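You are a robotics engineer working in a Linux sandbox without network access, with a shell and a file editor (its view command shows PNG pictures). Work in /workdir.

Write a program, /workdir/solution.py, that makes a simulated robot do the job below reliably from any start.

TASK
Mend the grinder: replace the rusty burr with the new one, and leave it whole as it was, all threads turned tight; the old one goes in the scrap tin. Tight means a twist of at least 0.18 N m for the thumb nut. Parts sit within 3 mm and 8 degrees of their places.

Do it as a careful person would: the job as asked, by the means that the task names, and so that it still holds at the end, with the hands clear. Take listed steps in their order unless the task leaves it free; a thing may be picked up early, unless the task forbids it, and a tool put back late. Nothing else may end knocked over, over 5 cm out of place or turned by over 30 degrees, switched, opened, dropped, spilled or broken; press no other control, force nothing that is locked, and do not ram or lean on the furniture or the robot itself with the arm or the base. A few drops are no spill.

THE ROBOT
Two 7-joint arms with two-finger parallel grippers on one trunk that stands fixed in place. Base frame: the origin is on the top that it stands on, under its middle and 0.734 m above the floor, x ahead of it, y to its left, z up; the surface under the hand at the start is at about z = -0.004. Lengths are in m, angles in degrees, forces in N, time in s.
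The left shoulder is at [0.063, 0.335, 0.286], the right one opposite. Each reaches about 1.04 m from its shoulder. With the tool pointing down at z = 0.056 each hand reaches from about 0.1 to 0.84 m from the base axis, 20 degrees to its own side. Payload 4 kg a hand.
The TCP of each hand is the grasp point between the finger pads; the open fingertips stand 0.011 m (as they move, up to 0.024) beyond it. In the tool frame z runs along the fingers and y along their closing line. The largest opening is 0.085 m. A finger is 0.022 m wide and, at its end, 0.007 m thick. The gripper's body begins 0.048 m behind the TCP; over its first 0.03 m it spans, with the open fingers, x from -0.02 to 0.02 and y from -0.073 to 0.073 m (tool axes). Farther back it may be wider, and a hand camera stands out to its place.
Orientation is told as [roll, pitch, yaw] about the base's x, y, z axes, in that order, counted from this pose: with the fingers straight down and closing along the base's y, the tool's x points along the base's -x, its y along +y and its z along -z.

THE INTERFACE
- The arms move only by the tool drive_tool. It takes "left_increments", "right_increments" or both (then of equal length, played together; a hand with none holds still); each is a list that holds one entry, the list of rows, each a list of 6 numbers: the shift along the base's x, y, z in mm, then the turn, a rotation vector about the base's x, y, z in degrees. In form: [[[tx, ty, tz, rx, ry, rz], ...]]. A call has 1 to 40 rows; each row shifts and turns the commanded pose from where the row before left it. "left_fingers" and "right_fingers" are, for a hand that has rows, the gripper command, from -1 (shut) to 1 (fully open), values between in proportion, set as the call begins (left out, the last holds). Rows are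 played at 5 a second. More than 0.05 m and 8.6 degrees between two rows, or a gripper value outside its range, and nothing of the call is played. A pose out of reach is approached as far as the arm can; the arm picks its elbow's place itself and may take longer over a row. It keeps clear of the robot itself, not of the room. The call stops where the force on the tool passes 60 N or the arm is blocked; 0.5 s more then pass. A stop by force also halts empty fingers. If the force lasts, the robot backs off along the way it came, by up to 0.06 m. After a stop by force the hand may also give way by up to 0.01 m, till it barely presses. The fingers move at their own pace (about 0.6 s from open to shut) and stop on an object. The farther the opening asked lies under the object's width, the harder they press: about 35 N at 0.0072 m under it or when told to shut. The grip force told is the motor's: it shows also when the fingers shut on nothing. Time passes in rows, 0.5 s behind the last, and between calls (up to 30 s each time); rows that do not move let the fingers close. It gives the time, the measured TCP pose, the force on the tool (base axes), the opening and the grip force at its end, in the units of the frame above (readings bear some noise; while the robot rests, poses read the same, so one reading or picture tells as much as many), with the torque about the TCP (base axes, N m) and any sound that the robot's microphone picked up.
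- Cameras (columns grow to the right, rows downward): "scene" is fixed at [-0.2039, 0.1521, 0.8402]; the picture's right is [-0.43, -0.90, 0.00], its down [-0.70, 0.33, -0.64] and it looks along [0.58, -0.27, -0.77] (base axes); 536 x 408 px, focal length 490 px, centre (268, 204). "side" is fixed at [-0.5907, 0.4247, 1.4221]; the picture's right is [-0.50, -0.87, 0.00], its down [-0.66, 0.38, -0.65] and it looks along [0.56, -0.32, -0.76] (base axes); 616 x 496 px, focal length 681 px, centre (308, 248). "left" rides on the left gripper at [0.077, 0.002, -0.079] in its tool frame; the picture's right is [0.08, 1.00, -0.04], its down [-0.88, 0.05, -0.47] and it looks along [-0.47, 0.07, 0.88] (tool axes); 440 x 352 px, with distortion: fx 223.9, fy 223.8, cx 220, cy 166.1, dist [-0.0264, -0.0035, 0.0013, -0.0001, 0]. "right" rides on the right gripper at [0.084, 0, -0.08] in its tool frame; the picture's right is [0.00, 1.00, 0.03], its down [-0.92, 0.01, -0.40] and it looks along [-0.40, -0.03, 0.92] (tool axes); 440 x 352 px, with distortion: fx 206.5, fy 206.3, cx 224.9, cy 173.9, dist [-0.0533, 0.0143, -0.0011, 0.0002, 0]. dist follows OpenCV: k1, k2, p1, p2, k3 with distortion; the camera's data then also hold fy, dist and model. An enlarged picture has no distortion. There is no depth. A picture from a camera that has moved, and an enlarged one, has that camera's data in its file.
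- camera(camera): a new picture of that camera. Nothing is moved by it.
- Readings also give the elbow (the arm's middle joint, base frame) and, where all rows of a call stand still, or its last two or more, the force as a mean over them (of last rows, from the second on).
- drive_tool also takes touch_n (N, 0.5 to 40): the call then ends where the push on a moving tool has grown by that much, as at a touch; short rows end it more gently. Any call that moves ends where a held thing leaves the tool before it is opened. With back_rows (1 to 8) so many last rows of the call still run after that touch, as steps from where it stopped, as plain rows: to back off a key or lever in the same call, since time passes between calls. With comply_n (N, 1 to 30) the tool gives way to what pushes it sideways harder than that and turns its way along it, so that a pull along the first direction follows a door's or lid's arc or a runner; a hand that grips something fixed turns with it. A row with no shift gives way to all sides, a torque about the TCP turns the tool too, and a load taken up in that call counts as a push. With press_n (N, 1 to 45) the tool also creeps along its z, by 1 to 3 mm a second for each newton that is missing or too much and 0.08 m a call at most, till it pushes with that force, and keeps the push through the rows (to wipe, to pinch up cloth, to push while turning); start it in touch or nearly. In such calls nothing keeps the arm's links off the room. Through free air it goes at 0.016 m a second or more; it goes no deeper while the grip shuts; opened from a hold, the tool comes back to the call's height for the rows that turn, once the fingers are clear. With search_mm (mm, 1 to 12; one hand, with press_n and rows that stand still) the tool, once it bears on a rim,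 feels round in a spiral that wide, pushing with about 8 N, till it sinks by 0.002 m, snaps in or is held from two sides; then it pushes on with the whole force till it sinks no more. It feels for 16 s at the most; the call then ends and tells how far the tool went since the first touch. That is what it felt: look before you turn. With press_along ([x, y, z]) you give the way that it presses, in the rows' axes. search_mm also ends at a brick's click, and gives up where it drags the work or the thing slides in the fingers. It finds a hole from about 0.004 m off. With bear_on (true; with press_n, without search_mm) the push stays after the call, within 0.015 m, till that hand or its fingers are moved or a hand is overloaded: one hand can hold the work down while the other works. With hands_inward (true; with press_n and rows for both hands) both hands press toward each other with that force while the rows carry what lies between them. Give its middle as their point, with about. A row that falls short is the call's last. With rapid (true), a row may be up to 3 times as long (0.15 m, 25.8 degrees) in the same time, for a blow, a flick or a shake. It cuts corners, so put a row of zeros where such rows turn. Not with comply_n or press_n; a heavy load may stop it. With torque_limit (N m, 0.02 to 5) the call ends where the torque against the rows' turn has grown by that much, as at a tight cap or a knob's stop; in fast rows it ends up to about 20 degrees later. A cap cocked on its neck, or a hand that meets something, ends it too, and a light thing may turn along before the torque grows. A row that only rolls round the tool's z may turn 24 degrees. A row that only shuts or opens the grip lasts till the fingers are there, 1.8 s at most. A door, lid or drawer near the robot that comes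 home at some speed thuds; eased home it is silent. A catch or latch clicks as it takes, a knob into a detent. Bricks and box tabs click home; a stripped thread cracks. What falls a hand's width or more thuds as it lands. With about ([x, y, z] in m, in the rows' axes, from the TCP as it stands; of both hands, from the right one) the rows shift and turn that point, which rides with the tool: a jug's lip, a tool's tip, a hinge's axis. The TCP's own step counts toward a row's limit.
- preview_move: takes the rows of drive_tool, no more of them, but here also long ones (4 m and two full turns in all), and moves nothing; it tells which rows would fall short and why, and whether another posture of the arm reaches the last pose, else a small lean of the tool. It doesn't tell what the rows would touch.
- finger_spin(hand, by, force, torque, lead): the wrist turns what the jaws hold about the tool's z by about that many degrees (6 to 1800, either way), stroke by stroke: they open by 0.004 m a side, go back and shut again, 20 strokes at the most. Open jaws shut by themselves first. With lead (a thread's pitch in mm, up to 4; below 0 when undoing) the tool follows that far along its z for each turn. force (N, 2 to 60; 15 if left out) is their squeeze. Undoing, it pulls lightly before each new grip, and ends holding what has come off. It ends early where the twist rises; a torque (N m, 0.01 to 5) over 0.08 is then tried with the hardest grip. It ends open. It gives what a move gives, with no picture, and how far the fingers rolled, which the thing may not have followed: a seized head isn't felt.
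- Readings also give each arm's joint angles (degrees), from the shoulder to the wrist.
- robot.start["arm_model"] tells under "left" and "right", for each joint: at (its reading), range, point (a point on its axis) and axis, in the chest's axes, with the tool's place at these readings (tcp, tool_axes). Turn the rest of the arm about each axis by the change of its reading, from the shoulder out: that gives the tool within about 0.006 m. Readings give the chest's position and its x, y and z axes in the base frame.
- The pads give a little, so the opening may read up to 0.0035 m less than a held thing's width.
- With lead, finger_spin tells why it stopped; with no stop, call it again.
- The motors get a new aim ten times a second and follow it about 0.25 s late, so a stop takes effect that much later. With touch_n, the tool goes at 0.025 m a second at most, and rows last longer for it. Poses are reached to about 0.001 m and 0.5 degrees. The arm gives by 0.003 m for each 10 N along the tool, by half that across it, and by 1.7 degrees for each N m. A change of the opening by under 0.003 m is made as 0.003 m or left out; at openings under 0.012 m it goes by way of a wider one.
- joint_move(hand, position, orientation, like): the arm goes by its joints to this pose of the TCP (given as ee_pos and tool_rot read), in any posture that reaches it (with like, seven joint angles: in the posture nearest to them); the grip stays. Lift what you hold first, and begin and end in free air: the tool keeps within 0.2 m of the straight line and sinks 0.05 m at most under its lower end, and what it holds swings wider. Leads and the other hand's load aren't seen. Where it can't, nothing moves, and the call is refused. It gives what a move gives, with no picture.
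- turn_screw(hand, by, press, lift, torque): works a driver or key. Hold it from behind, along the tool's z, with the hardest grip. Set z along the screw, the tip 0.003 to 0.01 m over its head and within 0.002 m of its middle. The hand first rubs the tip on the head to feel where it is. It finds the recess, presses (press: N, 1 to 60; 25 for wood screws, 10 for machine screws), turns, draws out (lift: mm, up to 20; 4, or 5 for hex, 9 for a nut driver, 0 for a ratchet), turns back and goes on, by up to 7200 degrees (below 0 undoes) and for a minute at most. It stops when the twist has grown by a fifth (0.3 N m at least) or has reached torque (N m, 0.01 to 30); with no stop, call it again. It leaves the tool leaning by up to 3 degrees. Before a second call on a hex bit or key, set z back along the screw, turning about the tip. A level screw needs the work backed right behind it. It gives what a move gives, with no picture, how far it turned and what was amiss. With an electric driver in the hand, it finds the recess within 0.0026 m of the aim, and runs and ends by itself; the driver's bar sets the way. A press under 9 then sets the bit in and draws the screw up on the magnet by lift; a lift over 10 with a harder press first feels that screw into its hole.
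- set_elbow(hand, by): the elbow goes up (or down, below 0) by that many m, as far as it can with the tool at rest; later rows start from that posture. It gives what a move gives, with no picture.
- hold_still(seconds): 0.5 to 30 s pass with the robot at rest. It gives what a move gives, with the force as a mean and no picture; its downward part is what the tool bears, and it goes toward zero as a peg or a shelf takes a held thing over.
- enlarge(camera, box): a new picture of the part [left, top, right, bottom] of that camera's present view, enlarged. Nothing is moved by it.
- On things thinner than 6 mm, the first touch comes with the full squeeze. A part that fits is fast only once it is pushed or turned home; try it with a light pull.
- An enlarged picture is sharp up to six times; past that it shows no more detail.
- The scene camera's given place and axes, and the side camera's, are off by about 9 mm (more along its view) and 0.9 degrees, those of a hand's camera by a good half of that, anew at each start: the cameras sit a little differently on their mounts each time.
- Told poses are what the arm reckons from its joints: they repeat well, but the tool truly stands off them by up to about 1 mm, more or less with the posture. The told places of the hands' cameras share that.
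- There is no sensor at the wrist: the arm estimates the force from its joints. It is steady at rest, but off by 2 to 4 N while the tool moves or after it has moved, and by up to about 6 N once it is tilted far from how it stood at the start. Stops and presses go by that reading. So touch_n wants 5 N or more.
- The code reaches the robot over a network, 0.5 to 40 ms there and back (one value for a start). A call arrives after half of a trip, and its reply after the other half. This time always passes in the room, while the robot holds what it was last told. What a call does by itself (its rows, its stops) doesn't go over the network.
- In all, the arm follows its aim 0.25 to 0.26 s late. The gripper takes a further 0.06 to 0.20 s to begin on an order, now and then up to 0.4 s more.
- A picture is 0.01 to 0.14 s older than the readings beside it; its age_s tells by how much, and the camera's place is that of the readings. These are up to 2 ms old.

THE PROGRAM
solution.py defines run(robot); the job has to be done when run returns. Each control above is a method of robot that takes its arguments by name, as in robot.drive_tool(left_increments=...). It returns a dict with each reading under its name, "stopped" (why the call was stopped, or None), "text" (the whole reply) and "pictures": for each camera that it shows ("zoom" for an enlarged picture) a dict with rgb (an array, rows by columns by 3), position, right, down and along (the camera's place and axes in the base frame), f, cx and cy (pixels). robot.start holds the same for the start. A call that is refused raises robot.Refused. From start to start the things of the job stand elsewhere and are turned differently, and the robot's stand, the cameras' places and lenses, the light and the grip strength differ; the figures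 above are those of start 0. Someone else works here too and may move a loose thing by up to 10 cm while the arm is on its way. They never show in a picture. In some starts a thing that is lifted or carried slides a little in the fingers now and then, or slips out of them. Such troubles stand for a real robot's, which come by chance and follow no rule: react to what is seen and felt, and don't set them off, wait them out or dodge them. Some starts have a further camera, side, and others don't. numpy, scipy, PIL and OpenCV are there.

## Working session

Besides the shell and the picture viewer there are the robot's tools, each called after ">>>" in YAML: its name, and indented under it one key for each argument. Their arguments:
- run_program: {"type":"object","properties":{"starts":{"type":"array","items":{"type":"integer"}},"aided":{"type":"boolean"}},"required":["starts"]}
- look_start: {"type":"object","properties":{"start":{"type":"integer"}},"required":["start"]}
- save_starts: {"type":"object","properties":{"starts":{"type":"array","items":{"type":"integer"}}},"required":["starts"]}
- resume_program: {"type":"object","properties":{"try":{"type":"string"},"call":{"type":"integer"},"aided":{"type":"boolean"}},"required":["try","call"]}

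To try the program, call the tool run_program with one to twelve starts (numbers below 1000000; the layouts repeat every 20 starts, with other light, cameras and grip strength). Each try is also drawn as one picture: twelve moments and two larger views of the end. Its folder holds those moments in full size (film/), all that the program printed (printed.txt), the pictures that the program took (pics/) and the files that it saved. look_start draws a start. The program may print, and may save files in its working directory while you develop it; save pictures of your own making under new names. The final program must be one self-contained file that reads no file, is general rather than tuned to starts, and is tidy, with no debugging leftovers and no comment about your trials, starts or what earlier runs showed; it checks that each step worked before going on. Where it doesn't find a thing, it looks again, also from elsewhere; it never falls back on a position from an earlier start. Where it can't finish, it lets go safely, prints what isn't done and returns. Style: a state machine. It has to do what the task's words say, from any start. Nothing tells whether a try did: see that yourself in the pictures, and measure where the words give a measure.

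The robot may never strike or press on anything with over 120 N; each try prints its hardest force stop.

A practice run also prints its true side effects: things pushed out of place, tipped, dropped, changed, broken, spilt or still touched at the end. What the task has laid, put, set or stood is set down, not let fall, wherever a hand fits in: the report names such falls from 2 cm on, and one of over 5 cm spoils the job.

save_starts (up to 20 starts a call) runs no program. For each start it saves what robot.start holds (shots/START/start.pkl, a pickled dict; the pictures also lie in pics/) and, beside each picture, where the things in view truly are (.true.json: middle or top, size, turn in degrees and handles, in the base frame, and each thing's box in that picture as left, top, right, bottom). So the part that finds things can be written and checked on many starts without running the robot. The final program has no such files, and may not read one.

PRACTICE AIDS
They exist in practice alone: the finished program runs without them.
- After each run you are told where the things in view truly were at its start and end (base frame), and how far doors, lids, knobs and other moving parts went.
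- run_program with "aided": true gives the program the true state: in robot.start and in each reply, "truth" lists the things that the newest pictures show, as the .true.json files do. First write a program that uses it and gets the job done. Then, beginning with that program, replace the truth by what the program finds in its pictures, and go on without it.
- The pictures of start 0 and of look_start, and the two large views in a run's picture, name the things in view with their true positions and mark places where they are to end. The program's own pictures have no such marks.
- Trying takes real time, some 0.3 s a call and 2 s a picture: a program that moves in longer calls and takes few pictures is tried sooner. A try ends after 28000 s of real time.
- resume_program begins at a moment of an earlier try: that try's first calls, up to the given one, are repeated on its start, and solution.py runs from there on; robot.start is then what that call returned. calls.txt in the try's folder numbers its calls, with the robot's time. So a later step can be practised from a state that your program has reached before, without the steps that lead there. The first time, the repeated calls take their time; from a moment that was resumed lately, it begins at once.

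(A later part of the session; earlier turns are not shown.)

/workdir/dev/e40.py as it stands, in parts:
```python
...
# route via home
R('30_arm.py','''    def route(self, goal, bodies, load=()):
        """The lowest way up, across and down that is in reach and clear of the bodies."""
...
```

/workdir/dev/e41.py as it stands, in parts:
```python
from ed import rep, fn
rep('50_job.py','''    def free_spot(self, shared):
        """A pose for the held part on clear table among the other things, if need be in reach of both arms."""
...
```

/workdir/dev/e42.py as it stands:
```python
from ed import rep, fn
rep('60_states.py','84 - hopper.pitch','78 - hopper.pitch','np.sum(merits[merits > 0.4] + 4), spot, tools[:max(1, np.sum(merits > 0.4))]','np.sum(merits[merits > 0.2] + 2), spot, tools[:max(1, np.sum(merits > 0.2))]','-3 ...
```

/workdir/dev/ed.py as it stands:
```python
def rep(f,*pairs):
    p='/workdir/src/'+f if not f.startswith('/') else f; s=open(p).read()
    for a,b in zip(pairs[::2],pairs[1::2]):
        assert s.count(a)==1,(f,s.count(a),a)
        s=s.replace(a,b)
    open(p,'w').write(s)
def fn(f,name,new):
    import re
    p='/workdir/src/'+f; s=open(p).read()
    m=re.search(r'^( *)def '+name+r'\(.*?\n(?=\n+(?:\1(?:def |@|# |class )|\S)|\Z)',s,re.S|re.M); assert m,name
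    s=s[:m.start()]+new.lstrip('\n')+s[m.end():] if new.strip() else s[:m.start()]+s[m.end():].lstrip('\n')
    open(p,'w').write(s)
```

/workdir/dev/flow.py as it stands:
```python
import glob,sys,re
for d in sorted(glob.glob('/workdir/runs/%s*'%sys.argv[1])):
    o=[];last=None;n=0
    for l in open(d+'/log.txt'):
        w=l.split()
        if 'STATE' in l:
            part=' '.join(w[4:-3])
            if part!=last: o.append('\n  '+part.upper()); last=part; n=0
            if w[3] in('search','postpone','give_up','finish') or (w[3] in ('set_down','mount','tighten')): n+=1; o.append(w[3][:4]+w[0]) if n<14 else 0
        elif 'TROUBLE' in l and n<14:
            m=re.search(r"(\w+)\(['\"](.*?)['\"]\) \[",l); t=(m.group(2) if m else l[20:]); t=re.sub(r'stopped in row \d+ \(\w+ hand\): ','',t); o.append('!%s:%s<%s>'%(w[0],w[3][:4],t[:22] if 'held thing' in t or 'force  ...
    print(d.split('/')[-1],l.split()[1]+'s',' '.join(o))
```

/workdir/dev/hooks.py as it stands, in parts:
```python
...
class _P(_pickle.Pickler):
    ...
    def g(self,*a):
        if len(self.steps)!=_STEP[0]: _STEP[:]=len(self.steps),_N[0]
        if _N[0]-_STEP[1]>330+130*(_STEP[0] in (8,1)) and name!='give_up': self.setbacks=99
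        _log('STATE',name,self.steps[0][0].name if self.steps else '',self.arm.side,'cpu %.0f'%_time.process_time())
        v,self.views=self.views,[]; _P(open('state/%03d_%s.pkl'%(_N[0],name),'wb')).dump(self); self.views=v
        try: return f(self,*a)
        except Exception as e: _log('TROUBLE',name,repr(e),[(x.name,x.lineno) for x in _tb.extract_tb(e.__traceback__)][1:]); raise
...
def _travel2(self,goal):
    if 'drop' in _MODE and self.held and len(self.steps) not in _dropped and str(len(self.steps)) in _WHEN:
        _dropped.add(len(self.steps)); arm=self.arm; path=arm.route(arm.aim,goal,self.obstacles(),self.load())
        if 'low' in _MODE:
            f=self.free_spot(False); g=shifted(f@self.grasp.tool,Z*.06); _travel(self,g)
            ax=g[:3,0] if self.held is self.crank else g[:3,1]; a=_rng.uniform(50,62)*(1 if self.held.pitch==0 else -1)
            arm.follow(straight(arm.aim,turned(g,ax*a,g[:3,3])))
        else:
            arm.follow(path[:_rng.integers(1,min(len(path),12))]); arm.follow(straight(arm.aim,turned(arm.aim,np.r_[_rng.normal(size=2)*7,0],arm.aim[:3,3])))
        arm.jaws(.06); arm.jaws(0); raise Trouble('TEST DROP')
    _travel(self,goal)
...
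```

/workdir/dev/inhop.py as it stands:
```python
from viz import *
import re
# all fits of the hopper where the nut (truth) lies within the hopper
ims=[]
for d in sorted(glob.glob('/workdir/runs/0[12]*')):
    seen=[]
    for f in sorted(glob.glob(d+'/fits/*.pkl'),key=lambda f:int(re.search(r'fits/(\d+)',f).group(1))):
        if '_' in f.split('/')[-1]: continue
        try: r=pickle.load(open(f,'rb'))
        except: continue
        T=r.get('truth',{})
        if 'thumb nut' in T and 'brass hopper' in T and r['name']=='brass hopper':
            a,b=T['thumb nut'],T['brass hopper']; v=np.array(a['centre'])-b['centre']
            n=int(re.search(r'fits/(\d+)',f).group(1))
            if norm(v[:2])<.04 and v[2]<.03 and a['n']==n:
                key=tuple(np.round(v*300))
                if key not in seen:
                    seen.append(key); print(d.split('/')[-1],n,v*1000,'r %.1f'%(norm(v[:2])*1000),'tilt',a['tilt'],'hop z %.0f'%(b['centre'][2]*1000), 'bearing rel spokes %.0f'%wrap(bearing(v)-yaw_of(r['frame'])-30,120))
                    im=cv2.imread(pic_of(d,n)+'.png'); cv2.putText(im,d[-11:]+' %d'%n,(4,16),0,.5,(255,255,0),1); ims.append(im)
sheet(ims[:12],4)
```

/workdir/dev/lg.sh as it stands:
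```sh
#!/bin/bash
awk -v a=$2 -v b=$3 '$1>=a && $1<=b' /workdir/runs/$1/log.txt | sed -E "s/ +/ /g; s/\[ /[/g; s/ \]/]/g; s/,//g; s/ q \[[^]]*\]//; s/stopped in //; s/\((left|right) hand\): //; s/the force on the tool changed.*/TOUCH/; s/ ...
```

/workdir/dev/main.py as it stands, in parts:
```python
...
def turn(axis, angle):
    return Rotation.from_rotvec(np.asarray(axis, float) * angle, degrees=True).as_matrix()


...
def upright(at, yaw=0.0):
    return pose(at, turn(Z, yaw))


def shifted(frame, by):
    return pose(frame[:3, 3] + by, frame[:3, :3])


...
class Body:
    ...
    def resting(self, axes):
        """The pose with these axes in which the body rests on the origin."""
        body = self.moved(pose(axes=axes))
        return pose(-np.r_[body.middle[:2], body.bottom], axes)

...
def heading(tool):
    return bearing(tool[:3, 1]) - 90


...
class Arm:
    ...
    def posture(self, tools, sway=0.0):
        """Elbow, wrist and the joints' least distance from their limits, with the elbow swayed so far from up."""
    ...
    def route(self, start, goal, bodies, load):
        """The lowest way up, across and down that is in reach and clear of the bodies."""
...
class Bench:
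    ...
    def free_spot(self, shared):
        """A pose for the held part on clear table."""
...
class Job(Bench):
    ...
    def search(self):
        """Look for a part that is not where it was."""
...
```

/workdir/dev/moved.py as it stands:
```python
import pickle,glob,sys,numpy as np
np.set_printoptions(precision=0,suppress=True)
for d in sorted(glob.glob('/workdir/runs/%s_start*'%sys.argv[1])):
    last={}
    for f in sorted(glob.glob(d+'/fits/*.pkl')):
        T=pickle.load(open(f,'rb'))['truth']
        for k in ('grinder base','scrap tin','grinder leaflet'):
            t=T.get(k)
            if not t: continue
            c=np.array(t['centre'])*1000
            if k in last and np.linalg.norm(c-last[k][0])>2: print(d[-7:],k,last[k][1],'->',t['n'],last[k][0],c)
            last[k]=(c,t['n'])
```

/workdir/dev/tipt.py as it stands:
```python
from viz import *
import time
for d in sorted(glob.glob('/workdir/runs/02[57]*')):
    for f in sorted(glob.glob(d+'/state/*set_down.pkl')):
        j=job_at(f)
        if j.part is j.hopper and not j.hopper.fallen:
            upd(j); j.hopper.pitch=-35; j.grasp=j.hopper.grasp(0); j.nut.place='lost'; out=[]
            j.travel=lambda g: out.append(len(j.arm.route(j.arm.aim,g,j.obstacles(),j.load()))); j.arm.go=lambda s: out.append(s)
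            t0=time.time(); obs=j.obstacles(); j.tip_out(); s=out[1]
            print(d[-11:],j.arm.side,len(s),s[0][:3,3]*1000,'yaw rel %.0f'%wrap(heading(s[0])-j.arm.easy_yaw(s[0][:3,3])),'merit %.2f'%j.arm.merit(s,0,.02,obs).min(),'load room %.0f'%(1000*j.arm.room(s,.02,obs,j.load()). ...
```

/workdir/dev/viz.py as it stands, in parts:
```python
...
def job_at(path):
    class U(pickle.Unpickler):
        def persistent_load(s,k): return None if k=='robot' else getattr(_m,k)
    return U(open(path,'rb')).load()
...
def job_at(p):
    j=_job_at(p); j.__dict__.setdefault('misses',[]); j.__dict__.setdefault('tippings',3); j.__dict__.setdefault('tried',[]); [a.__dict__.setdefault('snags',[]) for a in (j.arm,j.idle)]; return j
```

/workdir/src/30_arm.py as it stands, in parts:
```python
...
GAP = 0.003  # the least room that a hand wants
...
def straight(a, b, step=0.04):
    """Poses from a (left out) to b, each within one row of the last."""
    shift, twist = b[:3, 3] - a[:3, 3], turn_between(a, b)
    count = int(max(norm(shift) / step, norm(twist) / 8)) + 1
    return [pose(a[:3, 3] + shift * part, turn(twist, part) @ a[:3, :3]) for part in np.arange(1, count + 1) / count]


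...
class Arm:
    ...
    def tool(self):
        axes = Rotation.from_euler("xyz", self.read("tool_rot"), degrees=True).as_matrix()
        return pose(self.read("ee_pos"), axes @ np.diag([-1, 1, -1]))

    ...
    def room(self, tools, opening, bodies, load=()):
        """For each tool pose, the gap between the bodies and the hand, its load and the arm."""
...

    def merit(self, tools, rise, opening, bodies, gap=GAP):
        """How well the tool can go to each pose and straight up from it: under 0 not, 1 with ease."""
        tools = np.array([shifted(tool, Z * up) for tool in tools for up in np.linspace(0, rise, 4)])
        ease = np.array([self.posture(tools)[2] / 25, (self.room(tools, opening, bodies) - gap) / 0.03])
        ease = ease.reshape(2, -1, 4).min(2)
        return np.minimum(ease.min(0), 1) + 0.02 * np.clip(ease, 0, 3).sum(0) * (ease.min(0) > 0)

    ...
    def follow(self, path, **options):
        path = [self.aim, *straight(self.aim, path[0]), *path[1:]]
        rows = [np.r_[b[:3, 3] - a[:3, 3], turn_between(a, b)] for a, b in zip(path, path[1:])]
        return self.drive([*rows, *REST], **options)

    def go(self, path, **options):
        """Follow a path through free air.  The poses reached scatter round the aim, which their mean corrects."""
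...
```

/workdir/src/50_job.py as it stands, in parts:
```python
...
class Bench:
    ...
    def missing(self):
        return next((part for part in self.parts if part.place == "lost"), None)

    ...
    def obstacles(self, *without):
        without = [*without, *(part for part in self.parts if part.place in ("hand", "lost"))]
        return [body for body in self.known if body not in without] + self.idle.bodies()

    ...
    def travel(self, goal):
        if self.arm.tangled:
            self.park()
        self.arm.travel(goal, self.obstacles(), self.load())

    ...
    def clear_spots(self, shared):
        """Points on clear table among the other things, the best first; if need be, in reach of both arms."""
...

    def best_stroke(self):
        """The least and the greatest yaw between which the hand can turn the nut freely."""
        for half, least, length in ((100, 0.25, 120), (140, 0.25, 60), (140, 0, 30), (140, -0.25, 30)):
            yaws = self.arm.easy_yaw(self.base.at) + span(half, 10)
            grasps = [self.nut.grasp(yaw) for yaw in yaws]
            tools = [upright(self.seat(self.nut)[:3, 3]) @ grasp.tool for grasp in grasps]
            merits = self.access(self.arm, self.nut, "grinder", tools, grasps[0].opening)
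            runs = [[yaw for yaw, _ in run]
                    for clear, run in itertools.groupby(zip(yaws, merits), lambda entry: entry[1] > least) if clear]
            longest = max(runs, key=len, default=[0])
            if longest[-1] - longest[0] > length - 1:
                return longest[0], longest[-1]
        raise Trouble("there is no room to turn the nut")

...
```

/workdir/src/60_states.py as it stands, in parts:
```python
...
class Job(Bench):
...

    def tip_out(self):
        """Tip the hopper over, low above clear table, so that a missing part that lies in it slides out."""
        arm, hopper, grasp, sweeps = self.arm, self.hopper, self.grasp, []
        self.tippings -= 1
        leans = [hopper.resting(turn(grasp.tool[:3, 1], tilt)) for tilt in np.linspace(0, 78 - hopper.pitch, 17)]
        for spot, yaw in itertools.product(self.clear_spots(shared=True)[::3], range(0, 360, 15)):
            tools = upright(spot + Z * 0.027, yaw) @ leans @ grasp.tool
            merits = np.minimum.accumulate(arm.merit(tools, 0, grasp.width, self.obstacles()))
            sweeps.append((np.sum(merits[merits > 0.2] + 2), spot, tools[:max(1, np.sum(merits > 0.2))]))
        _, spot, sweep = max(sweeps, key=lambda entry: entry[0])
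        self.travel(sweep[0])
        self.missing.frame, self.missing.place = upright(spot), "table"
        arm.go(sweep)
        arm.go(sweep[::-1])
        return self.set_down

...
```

```bash
cd /workdir/dev; cat > e43.py <<'E'
from ed import rep, fn
rep('30_arm.py','def merit(self, tools, rise, opening, bodies, gap=GAP):','def merit(self, tools, rise, opening, bodies, gap=GAP, load=()):','(self.room(tools, opening, bodies) - gap)','(self.room(tools, opening, bodies, load) - gap)')
fn('60_states.py','tip_out','''
    def tip_out(self):
        """Tip the hopper over, low above clear table, so that a missing part that lies in it slides out."""
        self.tippings -= 1
        spot, sweep = self.best_sweep()
        self.travel(sweep[0])
        self.missing.frame, self.missing.place = upright(spot), "table"
        self.arm.go(sweep)
        self.arm.go(sweep[::-1])
        return self.set_down
''')
rep('50_job.py','''    def best_stroke(self):''','''    def best_sweep(self):
        """The clear spot over which the held part can be tipped farthest, and the tool's poses for that."""
        part, grasp, bodies, load, found = self.held, self.grasp, self.obstacles(), self.load(), []
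        for swing in (0, -0.6, 0.6):
            leans = [part.resting(turn(Z, swing * tilt) @ turn(grasp.tool[:3, 1], tilt))
                     for tilt in np.linspace(0, 78 - part.pitch, 18)]
            for spot, yaw in itertools.product(self.clear_spots(shared=True)[::3], range(0, 360, 15)):
                tools = upright(spot + Z * 0.027, yaw) @ leans @ grasp.tool
                merits = np.minimum.accumulate(self.arm.merit(tools, 0, grasp.width, bodies, load=load))
                found.append((np.sum(merits[merits > 0.2] + 2), spot, tools[:max(1, np.sum(merits > 0.2))]))
        return max(found, key=lambda entry: entry[0])[1:]

    def best_stroke(self):''')
E
python e43.py; python build.py; python tipt.py
```

```text
025_start16 right 16 [298.    42.64 101.19] yaw rel -27 merit 0.40 load room 17 29s
025_start17 right 13 [261.33 104.26 105.73] yaw rel 100 merit 0.44 load room 17 29s
025_start18 left 18 [307.17  25.02  96.27] yaw rel -84 merit 0.21 load room 21 29s
025_start19 right 12 [301.27 -88.66 105.18] yaw rel 60 merit 0.26 load room 9 29s
025_start25 right 16 [299.9  -73.81 100.29] yaw rel -107 merit 0.29 load room 14 29s
025_start26 right 5 [113.7  -97.02 100.76] yaw rel -2 merit 0.26 load room 17 25s
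025_start28 left 18 [530.37   6.02 102.3 ] yaw rel 125 merit 0.24 load room 24 30s
025_start31 right 16 [338.49  71.65 107.02] yaw rel -130 merit 0.38 load room 17 29s
027_start40 right 18 [351.74 123.11 102.06] yaw rel -72 merit 0.27 load room 11 28s
027_start41 right 16 [351.11 -65.69 107.  ] yaw rel 18 merit 0.21 load room 14 29s
027_start42 right 18 [361.98 -57.58 101.12] yaw rel 93 merit 0.27 load room 11 29s
027_start43 left 18 [418.28  33.45  99.69] yaw rel -80 merit 0.34 load room 14 29s
027_start44 right 17 [ 339.69 -136.21   96.66] yaw rel 55 merit 0.26 load room 12 29s
027_start45 right 17 [ 339.81 -134.24  103.05] yaw rel -95 merit 0.22 load room 30 30s
027_start47 right 17 [363.85 -86.38 100.37] yaw rel 81 merit 0.22 load room 36 30s
027_start49 left 18 [474.67 -66.96 104.97] yaw rel -151 merit 0.55 load room 19 30s
027_start50 right 17 [227.76   3.22 100.44] yaw rel 42 merit 0.32 load room 22 30s
027_start52 left 18 [360.5  161.36 105.12] yaw rel -106 merit 0.29 load room 26 30s
```

```bash
cd /workdir/dev; cat > e44.py <<'E'
from ed import rep, fn
fn('50_job.py','best_sweep','''
    def best_sweep(self):
        """The clear spot over which the held part can be tipped farthest, and the tool's poses for that."""
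        part, grasp, bodies, load, found = self.held, self.grasp, self.obstacles(), self.load(), []
        leans = [part.resting(turn(grasp.tool[:3, 1], tilt)) for tilt in np.linspace(0, 78 - part.pitch, 17)]
        for spot, yaw in itertools.product(self.clear_spots(shared=True)[::2], range(0, 360, 15)):
            tools = upright(spot + Z * 0.027, yaw) @ leans @ grasp.tool
            merits = np.minimum.accumulate(self.arm.merit(tools, 0, grasp.width, bodies, load=load))
            found.append((np.sum(merits[merits > 0.15] + 2), spot, tools[:max(1, np.sum(merits > 0.15))]))
        return max(found, key=lambda entry: entry[0])[1:]
''')
rep('30_arm.py','''        tools = np.array([shifted(tool, Z * up) for tool in tools for up in np.linspace(0, rise, 4)])
''','''        ups = np.unique(np.linspace(0, rise, 4))
        tools = np.array([shifted(tool, Z * up) for tool in tools for up in ups])
''','ease.reshape(2, -1, 4)','ease.reshape(2, -1, len(ups))')
rep('/workdir/dev/hooks.py','''        else:
            arm.follow(path''','''        elif 'hop' in _MODE:
            a=_rng.uniform(0,360); arm.follow(straight(arm.aim,shifted(arm.aim,turn(Z,a)[:,0]*_rng.uniform(.02,.03))))
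        else:
            arm.follow(path''')
E
python e44.py; python build.py; python tipt.py | cut -c1-22 | tr '\n' ' '; echo "drop hop 8 end4" > mode.txt; python build.py hooks.py
```

```text
025_start16 right 15 [ 025_start17 right 13 [ 025_start18 left 17 [2 025_start19 right 12 [ 025_start25 right 15 [ 025_start26 right 9 [1 025_start28 left 17 [4 025_start31 right 13 [ 027_start40 right 17 [ 027_start41 right 15 [ 027_start42 right 16 [ 027_start43 left 17 [4 027_start44 right 17 [ 027_start45 right 16 [ 027_start47 right 17 [ 027_start49 left 16 [3 027_start50 right 16 [ 027_start52 left 17 [3 
```

>>> run_program:
  starts: [80,81,82,83,84,85,91,97]
  aided: true

```text
start 80: the program ran to its end; ended at 1795 s after 1159 calls; force stops 0; side effects: none; picture: runs/030_start80/film.png
truly, at the start (base frame, m): grinder base middle [0.201, -0.014, 0.088], turned -57.0 degrees; burr middle [0.248, 0.098, 0.015], turned -84.0 degrees; brass hopper middle [0.201, -0.014, 0.118], turned -57.0 degrees; grinder crank middle [0.223, -0.048, 0.173], turned -57.0 degrees; thumb nut middle [0.201, -0.014, 0.178], turned -57.0 degrees; rusty burr middle [0.201, -0.014, 0.098], turned -57.0 degrees; scrap top [0.273, -0.336, 0.0], turned -83.0 degrees; grinder leaflet middle [0.467, -0.178, 0.129], turned -80.0 degrees; scrap tin middle [0.273, -0.336, 0.008], turned -83.0 degrees
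truly, at the end (base frame, m): grinder base middle [0.202, -0.014, 0.088], turned -57.0 degrees; burr middle [0.248, 0.098, 0.015], turned -84.0 degrees; brass hopper middle [0.122, 0.145, 0.035], turned 179.0 degrees; grinder crank middle [0.043, -0.165, 0.011], turned -165.0 degrees; thumb nut middle [0.101, 0.141, 0.047], turned -2.0 degrees; rusty burr middle [0.274, -0.336, 0.019], turned -56.0 degrees; scrap top [0.273, -0.336, 0.0], turned -83.0 degrees; grinder leaflet middle [0.467, -0.178, 0.129], turned -80.0 degrees
Not done: thumb nut to the table; new burr to the grinder; hopper to the grinder; crank to the grinder; thumb nut to the grinder

start 81: the program ran to its end; ended at 829 s after 484 calls; force stops 0; side effects: none; picture: runs/030_start81/film.png
truly, at the start (base frame, m): grinder base middle [0.246, 0.026, 0.095], turned -131.0 degrees; burr middle [0.238, 0.226, 0.018], turned -54.0 degrees; brass hopper middle [0.246, 0.026, 0.127], turned -131.0 degrees; grinder crank middle [0.218, -0.006, 0.182], turned -131.0 degrees; thumb nut middle [0.246, 0.026, 0.191], turned -58.0 degrees; rusty burr middle [0.246, 0.026, 0.106], turned -131.0 degrees; scrap top [0.25, -0.194, 0.002], turned -60.0 degrees; grinder leaflet middle [0.52, 0.006, 0.131], turned -91.0 degrees; scrap tin middle [0.25, -0.194, 0.011], turned -60.0 degrees
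truly, at the end (base frame, m): grinder base middle [0.246, 0.026, 0.095], turned -131.0 degrees; burr middle [0.238, 0.226, 0.018], turned -54.0 degrees; brass hopper middle [0.107, 0.146, 0.039], turned -76.0 degrees; grinder crank middle [0.027, -0.167, 0.014], turned -165.0 degrees; thumb nut middle [0.366, 0.106, 0.007], turned -158.0 degrees; rusty burr middle [0.248, -0.194, 0.022], turned -143.0 degrees; scrap top [0.25, -0.194, 0.002], turned -60.0 degrees; scrap tin middle [0.25, -0.194, 0.011], turned -60.0 degrees; grinder leaflet middle [0.52, 0.006, 0.131], turned -91.0 degrees

start 82: the program ran to its end; ended at 2025 s after 1190 calls; force stops 0; side effects: none; picture: runs/030_start82/film.png
truly, at the start (base frame, m): grinder base middle [0.469, 0.017, 0.089], turned 111.0 degrees; burr middle [0.431, -0.191, 0.011], turned 81.0 degrees; brass hopper middle [0.469, 0.017, 0.12], turned 111.0 degrees; grinder crank middle [0.454, 0.056, 0.176], turned 111.0 degrees; thumb nut middle [0.469, 0.017, 0.185], turned -153.0 degrees; rusty burr middle [0.469, 0.017, 0.099], turned 111.0 degrees; scrap top [0.407, 0.19, -0.004], turned 79.0 degrees; scrap tin middle [0.407, 0.19, 0.005], turned 79.0 degrees; grinder leaflet middle [0.207, -0.016, 0.124], turned 100.0 degrees
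truly, at the end (base frame, m): grinder base middle [0.467, 0.014, 0.089], turned 111.0 degrees; burr middle [0.431, -0.191, 0.011], turned 81.0 degrees; brass hopper middle [0.31, 0.257, 0.033], turned -135.0 degrees; grinder crank middle [0.241, 0.318, 0.007], turned 75.0 degrees; thumb nut middle [0.4, -0.073, 0.001], turned 96.0 degrees; rusty burr middle [0.405, 0.19, 0.016], turned -61.0 degrees; scrap top [0.407, 0.19, -0.004], turned 79.0 degrees; grinder leaflet middle [0.204, -0.016, 0.124], turned 100.0 degrees; scrap tin middle [0.407, 0.19, 0.005], turned 79.0 degrees
Not done: thumb nut to the table; new burr to the grinder; hopper to the grinder; crank to the grinder; thumb nut to the grinder

start 83: the program ran to its end; ended at 2143 s after 1287 calls; force stops 0; side effects: ml nut on the floor; picture: runs/030_start83/film.png
truly, at the start (base frame, m): grinder base middle [0.603, 0.042, 0.087], turned 94.0 degrees; burr middle [0.478, -0.188, 0.011], turned 86.0 degrees; brass hopper middle [0.603, 0.042, 0.118], turned 94.0 degrees; grinder crank middle [0.601, 0.083, 0.172], turned 93.0 degrees; thumb nut middle [0.603, 0.042, 0.18], turned 107.0 degrees; rusty burr middle [0.603, 0.042, 0.097], turned 94.0 degrees; scrap top [0.429, 0.214, -0.004], turned 86.0 degrees; grinder leaflet middle [0.204, 0.016, 0.124], turned 89.0 degrees
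truly, at the end (base frame, m): grinder base middle [0.603, 0.042, 0.087], turned 94.0 degrees; burr middle [0.481, -0.25, 0.011], turned 81.0 degrees; brass hopper middle [0.403, -0.118, 0.032], turned 74.0 degrees; grinder crank middle [0.443, 0.007, 0.007], turned -60.0 degrees; thumb nut middle [0.627, 0.03, -0.726], turned -140.0 degrees; rusty burr middle [0.429, 0.213, 0.015], turned 2.0 degrees; scrap top [0.429, 0.214, -0.004], turned 86.0 degrees; grinder leaflet middle [0.204, 0.016, 0.124], turned 89.0 degrees
Not done: thumb nut to the table; new burr to the grinder; hopper to the grinder; crank to the grinder; thumb nut to the grinder

start 84: the program ran to its end; ended at 1645 s after 1180 calls; force stops 0; side effects: none; picture: runs/030_start84/film.png
truly, at the start (base frame, m): grinder base middle [0.44, -0.045, 0.081], turned 62.0 degrees; burr middle [0.438, -0.226, 0.009], turned 78.0 degrees; brass hopper middle [0.44, -0.045, 0.111], turned 62.0 degrees; grinder crank middle [0.458, -0.01, 0.165], turned 62.0 degrees; thumb nut middle [0.44, -0.045, 0.17], turned 62.0 degrees; rusty burr middle [0.44, -0.045, 0.091], turned 62.0 degrees; scrap top [0.482, 0.235, -0.006], turned 92.0 degrees; grinder leaflet middle [0.188, 0.024, 0.123], turned 79.0 degrees
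truly, at the end (base frame, m): grinder base middle [0.44, -0.046, 0.081], turned 63.0 degrees; burr middle [0.438, -0.226, 0.009], turned 78.0 degrees; brass hopper middle [0.3, -0.265, 0.029], turned -104.0 degrees; grinder crank middle [0.372, 0.107, 0.005], turned -134.0 degrees; thumb nut middle [0.282, -0.263, 0.03], turned -12.0 degrees; rusty burr middle [0.482, 0.235, 0.013], turned -148.0 degrees; scrap top [0.482, 0.235, -0.006], turned 92.0 degrees; grinder leaflet middle [0.188, 0.024, 0.123], turned 79.0 degrees
Not done: thumb nut to the table; new burr to the grinder; hopper to the grinder; crank to the grinder; thumb nut to the grinder

start 85: the program ran to its end; ended at 1017 s after 647 calls; force stops 0; side effects: none; picture: runs/030_start85/film.png
truly, at the start (base frame, m): grinder base middle [0.055, 0.193, 0.088], turned -77.0 degrees; burr middle [0.163, 0.274, 0.013], turned -90.0 degrees; brass hopper middle [0.055, 0.193, 0.118], turned -77.0 degrees; grinder crank middle [0.064, 0.154, 0.173], turned -77.0 degrees; thumb nut middle [0.055, 0.193, 0.179], turned -77.0 degrees; scrap top [0.147, -0.106, -0.002], turned -108.0 degrees; grinder leaflet middle [0.458, 0.008, 0.126], turned -87.0 degrees
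truly, at the end (base frame, m): grinder base middle [0.054, 0.195, 0.088], turned -78.0 degrees; burr middle [0.163, 0.274, 0.013], turned -90.0 degrees; brass hopper middle [0.275, -0.184, 0.034], turned 61.0 degrees; grinder crank middle [0.214, 0.018, 0.009], turned -62.0 degrees; thumb nut middle [0.235, 0.233, 0.003], turned 167.0 degrees; rusty burr middle [0.147, -0.105, 0.017], turned -47.0 degrees; scrap top [0.147, -0.106, -0.002], turned -108.0 degrees; scrap tin middle [0.147, -0.106, 0.008], turned -108.0 degrees; grinder leaflet middle [0.458, 0.008, 0.126], turned -87.0 degrees

start 91: the program ran to its end; ended at 786 s after 447 calls; force stops 0; side effects: none; picture: runs/030_start91/film.png
truly, at the start (base frame, m): grinder base middle [0.235, -0.039, 0.094], turned -75.0 degrees; burr middle [0.179, 0.259, 0.017], turned -89.0 degrees; brass hopper middle [0.235, -0.039, 0.126], turned -75.0 degrees; grinder crank middle [0.246, -0.08, 0.18], turned -75.0 degrees; thumb nut middle [0.235, -0.039, 0.19], turned -87.0 degrees; rusty burr middle [0.235, -0.039, 0.104], turned -75.0 degrees; scrap top [0.165, -0.207, 0.001], turned -97.0 degrees; grinder leaflet middle [0.485, -0.001, 0.13], turned -109.0 degrees; scrap tin middle [0.165, -0.207, 0.01], turned -97.0 degrees
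truly, at the end (base frame, m): grinder base middle [0.235, -0.039, 0.094], turned -75.0 degrees; burr middle [0.179, 0.259, 0.017], turned -89.0 degrees; brass hopper middle [0.156, 0.122, 0.039], turned -45.0 degrees; grinder crank middle [0.015, -0.127, 0.013], turned 165.0 degrees; thumb nut middle [0.316, 0.161, 0.007], turned -13.0 degrees; rusty burr middle [0.164, -0.206, 0.021], turned -120.0 degrees; scrap top [0.165, -0.207, 0.001], turned -96.0 degrees; scrap tin middle [0.165, -0.207, 0.01], turned -96.0 degrees; grinder leaflet middle [0.485, -0.001, 0.13], turned -109.0 degrees

start 97: the program ran to its end; ended at 808 s after 489 calls; force stops 0; side effects: none; picture: runs/030_start97/film.png
truly, at the start (base frame, m): grinder base middle [0.21, -0.077, 0.093], turned -97.0 degrees; burr middle [0.207, 0.181, 0.016], turned -76.0 degrees; brass hopper middle [0.21, -0.077, 0.125], turned -97.0 degrees; grinder crank middle [0.205, -0.119, 0.18], turned -97.0 degrees; thumb nut middle [0.21, -0.077, 0.189], turned -22.0 degrees; rusty burr middle [0.21, -0.077, 0.104], turned -97.0 degrees; scrap top [0.205, -0.25, 0.001], turned -78.0 degrees; grinder leaflet middle [0.427, 0.031, 0.129], turned -99.0 degrees
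truly, at the end (base frame, m): grinder base middle [0.21, -0.077, 0.093], turned -97.0 degrees; burr middle [0.207, 0.181, 0.016], turned -76.0 degrees; brass hopper middle [0.069, 0.143, 0.038], turned 121.0 degrees; grinder crank middle [-0.01, -0.146, 0.012], turned 165.0 degrees; thumb nut middle [0.241, -0.053, 0.096], turned -64.0 degrees; rusty burr middle [0.21, -0.077, 0.104], turned -97.0 degrees; scrap top [0.205, -0.25, 0.001], turned -78.0 degrees; grinder leaflet middle [0.427, 0.031, 0.129], turned -99.0 degrees; scrap tin middle [0.205, -0.25, 0.01], turned -78.0 degrees
Not done: thumb nut to the table; rusty burr to the tin; new burr to the grinder; hopper to the grinder; crank to the grinder; thumb nut to the grinder
```

```bash
cd /workdir/dev; sed -i "s/'set_down','mount','tighten'/'set_down','mount','tighten','tip_out'/" flow.py; python flow.py 030 | tr -d '\n' | sed 's/030_/\n030_/g; s/THUMB NUT/N/g; s/<the thumb nut cannot be seen or reached>//g; s/  */ /g' | cut -c1-620; echo; for s in 80 84 85 91; do for n in $(grep "STATE tip_out" ../runs/030_start$s/log.txt | awk '{print $1}'); do echo $s; bash lg.sh 030_start$s $n $((n+14)) 150 | grep -E " (1[4-9]) \[|TROUBLE|HEARD" | head -3; done; done; python moved.py 030
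```

```text
030_start80 1795s N set_134 !137:set_<TEST DROP> sear140 post242 CRANK set_271 N sear278 post366 HOPPER !374:grip<the fingers met something on their way to the ho> !388:grip<the fingers met something on their way to the ho> tip_403 set_408 N sear422 post529 RUSTY BURR set_552 N sear565 post666 HOPPER tip_674 set_680 N sear700 post794 HOPPER !799:grip<the fingers met something on their way to the ho> tip_810 !810:tip_<there is no clear way for the hand> set_813 N sear824 post937 !937:post sear940 post1036 !1036:post sear1039 post1157 !1157:post give1157
030_start81 828s N set_124 !127:set_<TEST DROP> sear130 post224 CRANK set_244 N sear251 post348 HOPPER tip_360 set_368 N sear388 set_411 set_433 RUSTY BURR set_472
030_start82 2025s N set_121 !124:set_<TEST DROP> sear127 !137:grip<the fingers missed the thumb nut> !147:grip<the fingers missed the thumb nut> sear150 post241 CRANK set_254 N sear261 post346 HOPPER tip_360 set_365 N sear383 post477 RUSTY BURR !486:lift<the force on the tool > sear490 set_537 N sear555 post633 HOPPER !643:lift<the held thing left th> sear646 N sear657 post733 HOPPER !740:lift<the held thing left th> sear743 N sear766 post842 HOPPER tip_850 set_855 N sear870 post954 HOPPER tip_964 set_971 N sear986 post1062 !1062:post sear1065 set_1101 set_1124 !1141:lift<the held thing left th> sear1144 set_1174
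030_start83 2143s N set_145 !148:set_<TEST DROP> sear151 post258 CRANK set_282 N sear289 post380 HOPPER tip_393 !394:tip_<the held thing left th> sear397 set_539 N sear551 post652 RUSTY BURR set_661 N sear671 post762 HOPPER tip_773 set_781 N sear792 post867 HOPPER tip_878 set_886 N sear897 post978 !978:post sear981 post1070 !1070:post sear1073 post1172 !1172:post sear1175 post1285 !1285:post give1285
030_start84 1644s N set_129 !132:set_<TEST DROP> sear135 post232 CRANK set_252 N sear259 post349 HOPPER tip_361 set_369 N sear390 post486 RUSTY BURR set_495 N sear505 post604 HOPPER tip_614 set_622 N sear640 post734 HOPPER tip_744 set_750 N sear770 post869 !869:post sear872 post968 !968:post sear971 post1072 !1072:post sear1075 post1178 !1178:post give1178
030_start85 1016s N set_189 !192:set_<TEST DROP> sear195 !209:grip<the fingers missed the thumb nut> !219:grip<the fingers missed the thumb nut> sear222 post296 CRANK set_321 N sear330 !349:grip<the fingers missed the thumb nut> !360:grip<the fingers missed the thumb nut> !371:grip<the fingers missed the thumb nut> sear375 post480 HOPPER tip_506 set_513 N sear541 set_595 set_614 RUSTY BURR set_633
030_start91 786s N set_114 !117:set_<TEST DROP> sear120 post213 CRANK set_233 N sear240 post328 HOPPER tip_339 set_345 N sear356 set_404 RUSTY BURR set_435
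030_start97 808s N set_119 !122:set_<TEST DROP> sear125 post257 CRANK set_277 N sear284 post400 HOPPER tip_412 set_417 N sear434 set_465 !465:set_<there is no clear way for the hand> set_467 !467:set_<there is no clear way for the hand> set_469 !469:set_<there is no clear way for the hand> set_471 !471:set_<there is no clear way for the hand> set_473 !473:set_<there is no clear way for the hand> set_475 !475:set_<there is no clear way for the hand> set_477 !477:set_<there is no clear way for the hand> set_479 !479:set_<there is no clear way for the hand> set_481 !481:set_<there is no clear way for the hand> set_4

80
407 677  r 17 [318.9 120.7 72.1] [0.4 64.0 -179.5] F [-3.1 -2.7 -4.1] Mz 0.21 w 18.1 42.2 
408 680  r 17 [372.3 125.7 105.2] [0.3 -34.5 179.8] F [-1.2 -0.2 -1.7] Mz -0.07 w 18.1 42.5 
80
679 1121  l 19 [383.4 162.6 62.2] [1.9 78.4 61.4] F [-1.8 -1.1 -4.0] Mz 0.46 w 18.1 42.7 
680 1125  l 19 [357.2 117.6 105.] [0.5 -34.6 59.4] F [0.1 0.8 -2.7] Mz -0.31 w 18.1 42.9 
80
810 1309 TROUBLE tip_out NoWay(there is no clear way for the hand) [(tip_out 1684) (_travel2 1970) (travel 1131) (travel 870) (route 803)]
84
368 595  r 19 [494.6 88.3 53.7] [0.6 78.2 -40.3] F [-2.9 -1.5 -0.4] Mz -0.29 w 18.5 44.1 
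369 600  r 19 [452.8 119.5 96.5] [0.1 -34.4 -41.2] F [0.8 -0.6 -2.6] Mz 0.25 w 18.5 44.0 
84
621 938  r 19 [426.2 160.3 53.5] [0.1 78.4 -45.3] F [-3.5 -0.7 -0.7] Mz -0.5 w 17.9 43.5 
622 942  r 19 [392.7 200.9 96.2] [0.2 -34.6 -45.6] F [1.0 0.3 -1.5] Mz 0.13 w 17.9 43.8 
84
749 1121  l 19 [432.8 221.5 54.] [1.0 78.3 45.9] F [0.8 3.3 -2.3] Mz 0.2 w 18.5 43.6 
750 1125  l 19 [393.4 187.5 96.4] [0.1 -34.5 44.7] F [0.1 0.1 -3.7] Mz 0.2 w 18.5 43.6 
85
512 767  l 19 [296.4 94.7 59.] [0.9 77.6 -119.0] F [0.0 0.6 -2.2] Mz -0.18 w 19.2 33.5 
513 772  l 19 [319.5 143.6 102.] [-0.1 -34.7 -119.6] F [1.2 -0.1 -0.7] Mz -0.04 w 19.2 33.2 
91
340 595 HEARD [heard: thud]
344 604  r 16 [273.5 185.8 77.2] [-0.1 57.3 179.2] F [0.7 -3.6 -0.3] Mz -0.16 w 19.0 41.0 
345 608  r 16 [326.1 180.7 107.5] [-0.2 -34.4 179.7] F [-2.0 -0.3 -2.9] Mz 0.16 w 19.0 40.2 
start82 grinder base 68 -> 1072 [469.  17.  89.] [467.  14.  89.]
start82 grinder leaflet 68 -> 1072 [207. -16. 124.] [204. -16. 124.]
start82 grinder base 1170 -> 121 [467.  14.  89.] [469.  17.  89.]
start82 grinder leaflet 1170 -> 121 [204. -16. 124.] [207. -16. 124.]
start82 grinder base 482 -> 493 [469.  17.  89.] [467.  14.  89.]
start82 grinder leaflet 850 -> 860 [207. -16. 124.] [204. -16. 124.]
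```

```bash
cd /workdir/dev; sed -i "s#runs/0\[12\]\*#runs/%s*'%sys.argv[1]+'#" inhop.py; python inhop.py 030
```

```text
030_start80 265 [21. 13. 20.] r 24.7 tilt 0 hop z 118 bearing rel spokes 59
030_start80 397 [22. -4. 13.] r 22.4 tilt 58 hop z 118 bearing rel spokes 17
030_start80 413 [21. -6. 11.] r 21.8 tilt 67 hop z 82 bearing rel spokes 14
030_start80 418 [20. -6. 12.] r 20.9 tilt 67 hop z 35 bearing rel spokes 14
030_start80 685 [-18.  12.  14.] r 21.6 tilt 78 hop z 81 bearing rel spokes -17
030_start80 819 [-22.  -4.  12.] r 22.4 tilt 95 hop z 81 bearing rel spokes -20
030_start80 824 [-21.  -4.  12.] r 21.4 tilt 96 hop z 35 bearing rel spokes -18
030_start81 238 [-13.  14.   5.] r 19.1 tilt 89 hop z 127 bearing rel spokes -7
030_start82 133 [ -3. -23.  11.] r 23.2 tilt 73 hop z 120 bearing rel spokes 2
030_start83 276 [  24.  -12. -844.] r 26.8 tilt 90 hop z 118 bearing rel spokes -31
030_start83 393 [  24.  -11. -949.] r 26.4 tilt 90 hop z 223 bearing rel spokes -29
030_start83 450 [  19.  -31. -888.] r 36.4 tilt 90 hop z 162 bearing rel spokes -22
030_start83 528 [  17.  -22. -850.] r 27.8 tilt 90 hop z 124 bearing rel spokes 46
030_start84 246 [22. -5. 12.] r 22.6 tilt 24 hop z 111 bearing rel spokes 16
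030_start84 361 [17. -8.  2.] r 18.8 tilt 66 hop z 226 bearing rel spokes 6
030_start84 377 [18. -2.  1.] r 18.1 tilt 63 hop z 74 bearing rel spokes 9
030_start84 629 [ 15. -11.   2.] r 18.6 tilt 64 hop z 73 bearing rel spokes 9
030_start84 634 [ 14. -11.   1.] r 17.8 tilt 64 hop z 29 bearing rel spokes 7
030_start84 758 [-18.   2.   1.] r 18.1 tilt 64 hop z 74 bearing rel spokes 10
030_start85 205 [ 8. 21. 10.] r 22.5 tilt 100 hop z 118 bearing rel spokes -3
030_start85 500 [ 9. 20. 10.] r 21.9 tilt 100 hop z 118 bearing rel spokes -6
030_start91 227 [ 2. 19.  1.] r 19.1 tilt 103 hop z 126 bearing rel spokes 9
030_start91 339 [  1.   9. -47.] r 9.1 tilt 117 hop z 247 bearing rel spokes 8
030_start97 271 [15. 13.  1.] r 19.8 tilt 121 hop z 125 bearing rel spokes -12
030_start97 406 [14. 13.  1.] r 19.1 tilt 121 hop z 125 bearing rel spokes -10
030_start97 412 [  7.   8. -49.] r 10.6 tilt 102 hop z 246 bearing rel spokes -4
```

View /tmp/m.png

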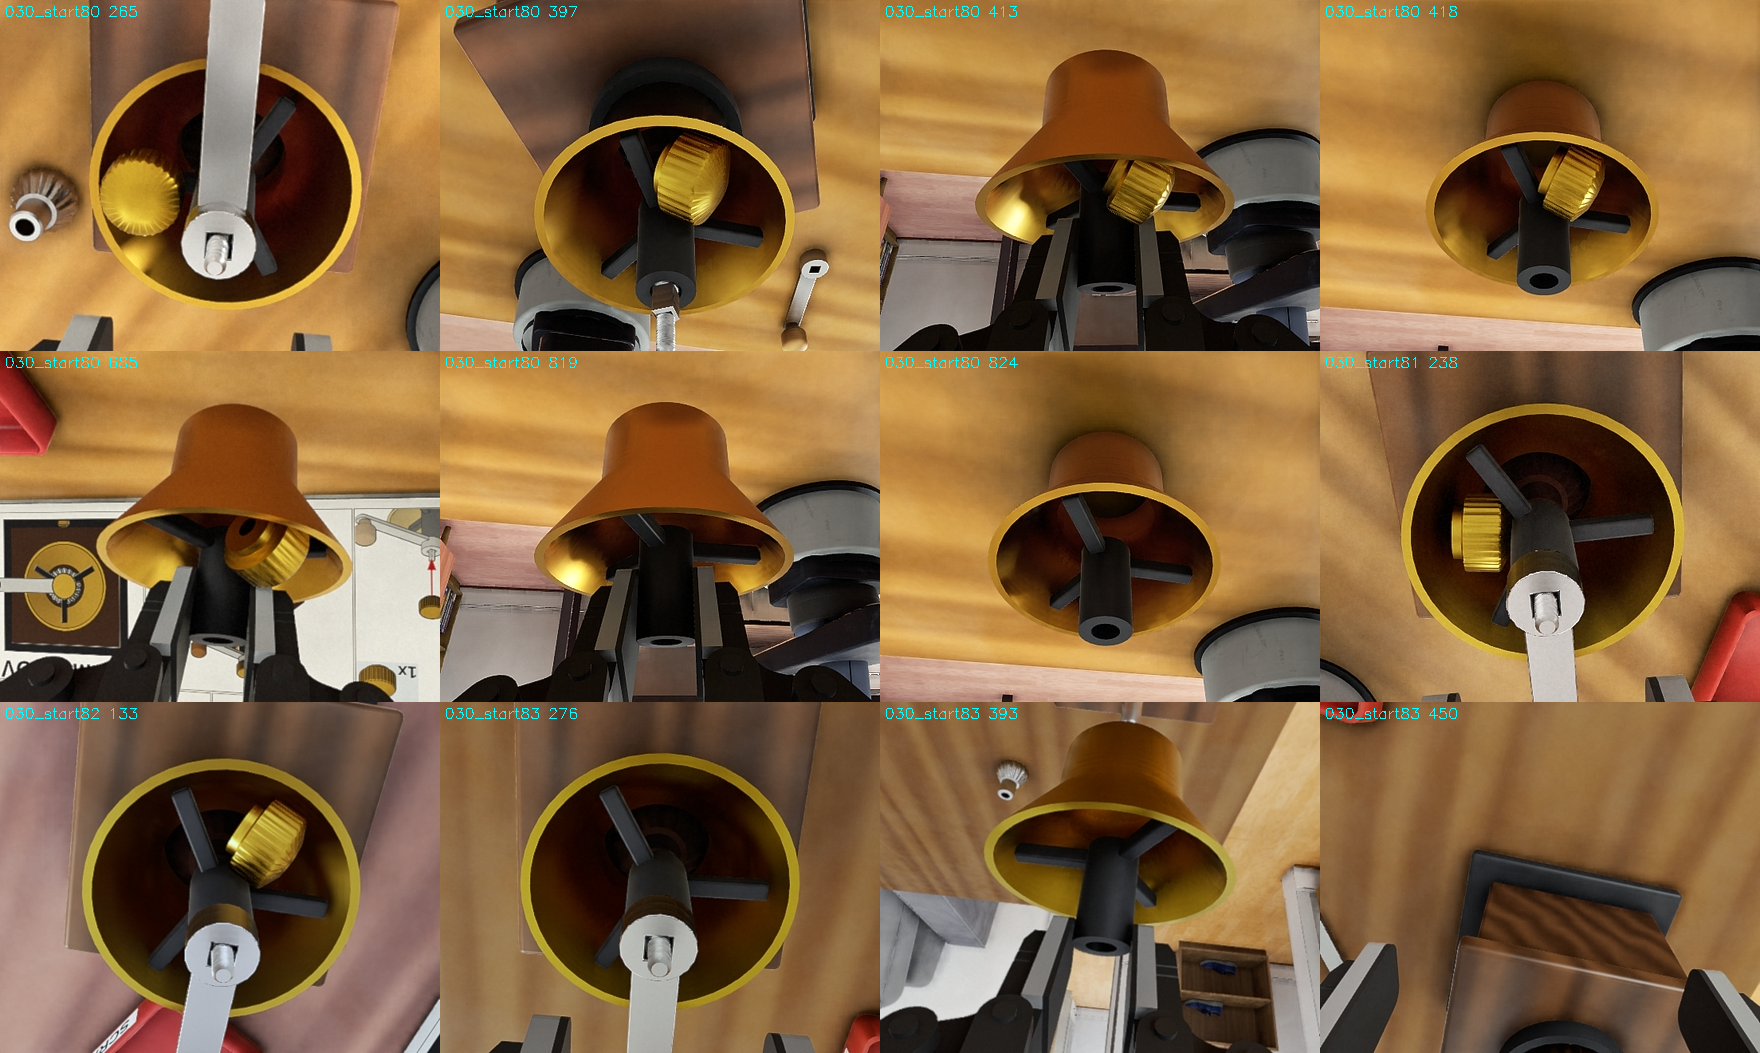

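```bash
cd /workdir/dev; bash lg.sh 030_start82 127 137 150 | grep -E "fit|STATE"; python - <<'E'
from viz import *
import re
d='/workdir/runs/030_start82'; last=None
for f in sorted(glob.glob(d+'/fits/*.pkl'),key=lambda f:int(re.search(r'fits/(\d+)',f).group(1))):
    t=pickle.load(open(f,'rb'))['truth']['thumb nut']; k=(tuple(np.round(np.array(t['centre'])*100)),t['tilt']//10)
    if k!=last: print(t['n'],t['centre'],t['tilt']); last=k
j=job_at('/workdir/runs/030_start97/state/465_set_down.pkl'); f=j.free_spot(False); g=shifted(f@j.grasp.tool,Z*.045); a=j.arm
print(a.aim[:3,3],heading(a.aim),np.degrees(np.arcsin(a.aim[2,0])),'->',g[:3,3],heading(g),np.degrees(np.arcsin(g[2,0])),a.side,a.posture(np.array([a.aim,g]))[2])
for e in ((a.aim,g),(a.aim,a.home),(a.home,g)):
    try: print(len(a.route(*e,j.obstacles(),j.load())))
    except NoWay: print('no')
for up in np.arange(0,.3,.05): print(up,a.posture(np.array([shifted(t,Z*up) for t in (a.aim,g)]))[2],a.room(np.array([shifted(t,Z*up) for t in (a.aim,g)]),.03,j.obstacles(),j.load()))
E
grep -E "fit (tip_about|recognise) thumb" ../runs/030_start82/log.txt | awk '$1>383 && $1<1100' | python -c "
import sys,re
best={}
for l in sys.stdin:
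    w=l.split(); e=[float(x) for x in re.search(r'ERR \[(.*?)\]',l).group(1).split()]
    if max(map(abs,e))<20 and float(w[6])>best.get(w[0],(0,))[0]: best[w[0]]=(float(w[6]),re.sub(' +',' ',l.strip())[:130])
for v in list(best.values())[:14]: print(v[1])"
```

```text
127 239 STATE approach thumb nut right cpu 24
127 239 STATE search thumb nut right cpu 24
130 246 fit find_on_shaft thumb nut 0.43 [468.1 16.6 183.4] yaw -2.0 tilt 4.0 ERR [2.8 22.6 61.9] yaw 137 tilt(true) 73 nutyaw -139.0
130 246 STATE approach thumb nut right cpu 24
133 254 fit sight brass hopper 0.84 [469.4 16.6 80.6] yaw -9.3 tilt 0.0 ERR [0.4 -0.4 1.6] yaw -120 tilt(true) 0
134 254 fit sight thumb nut 0.34 [470.4 9.1 178.3] yaw -2.0 tilt 0.0 ERR [4.4 15.1 56.8] yaw 137 tilt(true) 73 nutyaw -139.0
134 254 STATE grip thumb nut right cpu 25
137 260 STATE recover thumb nut right cpu 25
63 [0.469, 0.017, 0.185] 0
121 [0.469, 0.016, 0.211] 1
130 [0.466, -0.006, 0.131] 73
360 [0.466, -0.006, 0.244] 74
372 [0.287, -0.458, 0.004] 90
1107 [0.35, -0.063, 0.05] 89
1112 [0.358, -0.061, 0.004] 90
1128 [0.349, -0.063, 0.049] 48
1133 [0.361, -0.076, 0.001] 0
1148 [0.399, -0.073, 0.001] 180
[ 0.24 -0.05  0.16] 37.92971908541281 7.170270578198302 -> [0.24 0.04 0.07] 67.8981229253261 61.368509453428686 left [35.8   4.26]
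no
45
no
0.0 [35.8   4.26] [0.01 0.03]
0.05 [40.41 -0.59] [0.02 0.04]
0.1 [44.65  1.22] [0.05 0.07]
0.15000000000000002 [38.41  5.03] [0.09 0.09]
0.2 [29.62  8.22] [0.14 0.1 ]
0.25 [20.58 12.65] [0.19 0.14]
1077 1772 fit recognise thumb nut 0.78 [ 297.9 -458.1 6.2] yaw -112.7 tilt 89.8 ERR [2.1 3.5 2.3] yaw 179 tilt(true) 90 nutyaw 68.
1090 1797 fit tip_about thumb nut 0.87 [ 296. -461.9 5.7] yaw -112.1 tilt 88.9 ERR [ 0.3 -0.3 1.8] yaw 180 tilt(true) 90 nutyaw 68
```

```bash
cd /workdir/dev; grep -h "fit find_on_shaft" ../runs/0[23]*/log.txt | python -c "
import sys,re,collections
D=collections.defaultdict(list)
for l in sys.stdin:
    m=re.search(r'find_on_shaft (\D+) ([\d.]+) .*ERR \[(.*?)\]',l)
    if m: D[m.group(1),max(abs(float(x)) for x in m.group(3).split())<8].append(float(m.group(2)))
for k in sorted(D): print(k,sorted(D[k])[:12] if k[1] else sorted(D[k])[-8:])"
```

```text
('brass hopper', False) [0.15, 0.16, 0.16, 0.17, 0.17, 0.19, 0.21, 0.21]
('brass hopper', True) [0.82, 0.83, 0.84]
('burr', False) [0.13, 0.13, 0.13, 0.13, 0.2, 0.23, 0.29]
('burr', True) [0.58, 0.6, 0.61]
('grinder crank', False) [0.23, 0.24, 0.27, 0.29, 0.3, 0.33, 0.36, 0.39]
('thumb nut', False) [0.38, 0.4, 0.41, 0.42, 0.43, 0.44, 0.44, 0.52]
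('thumb nut', True) [0.89]
```

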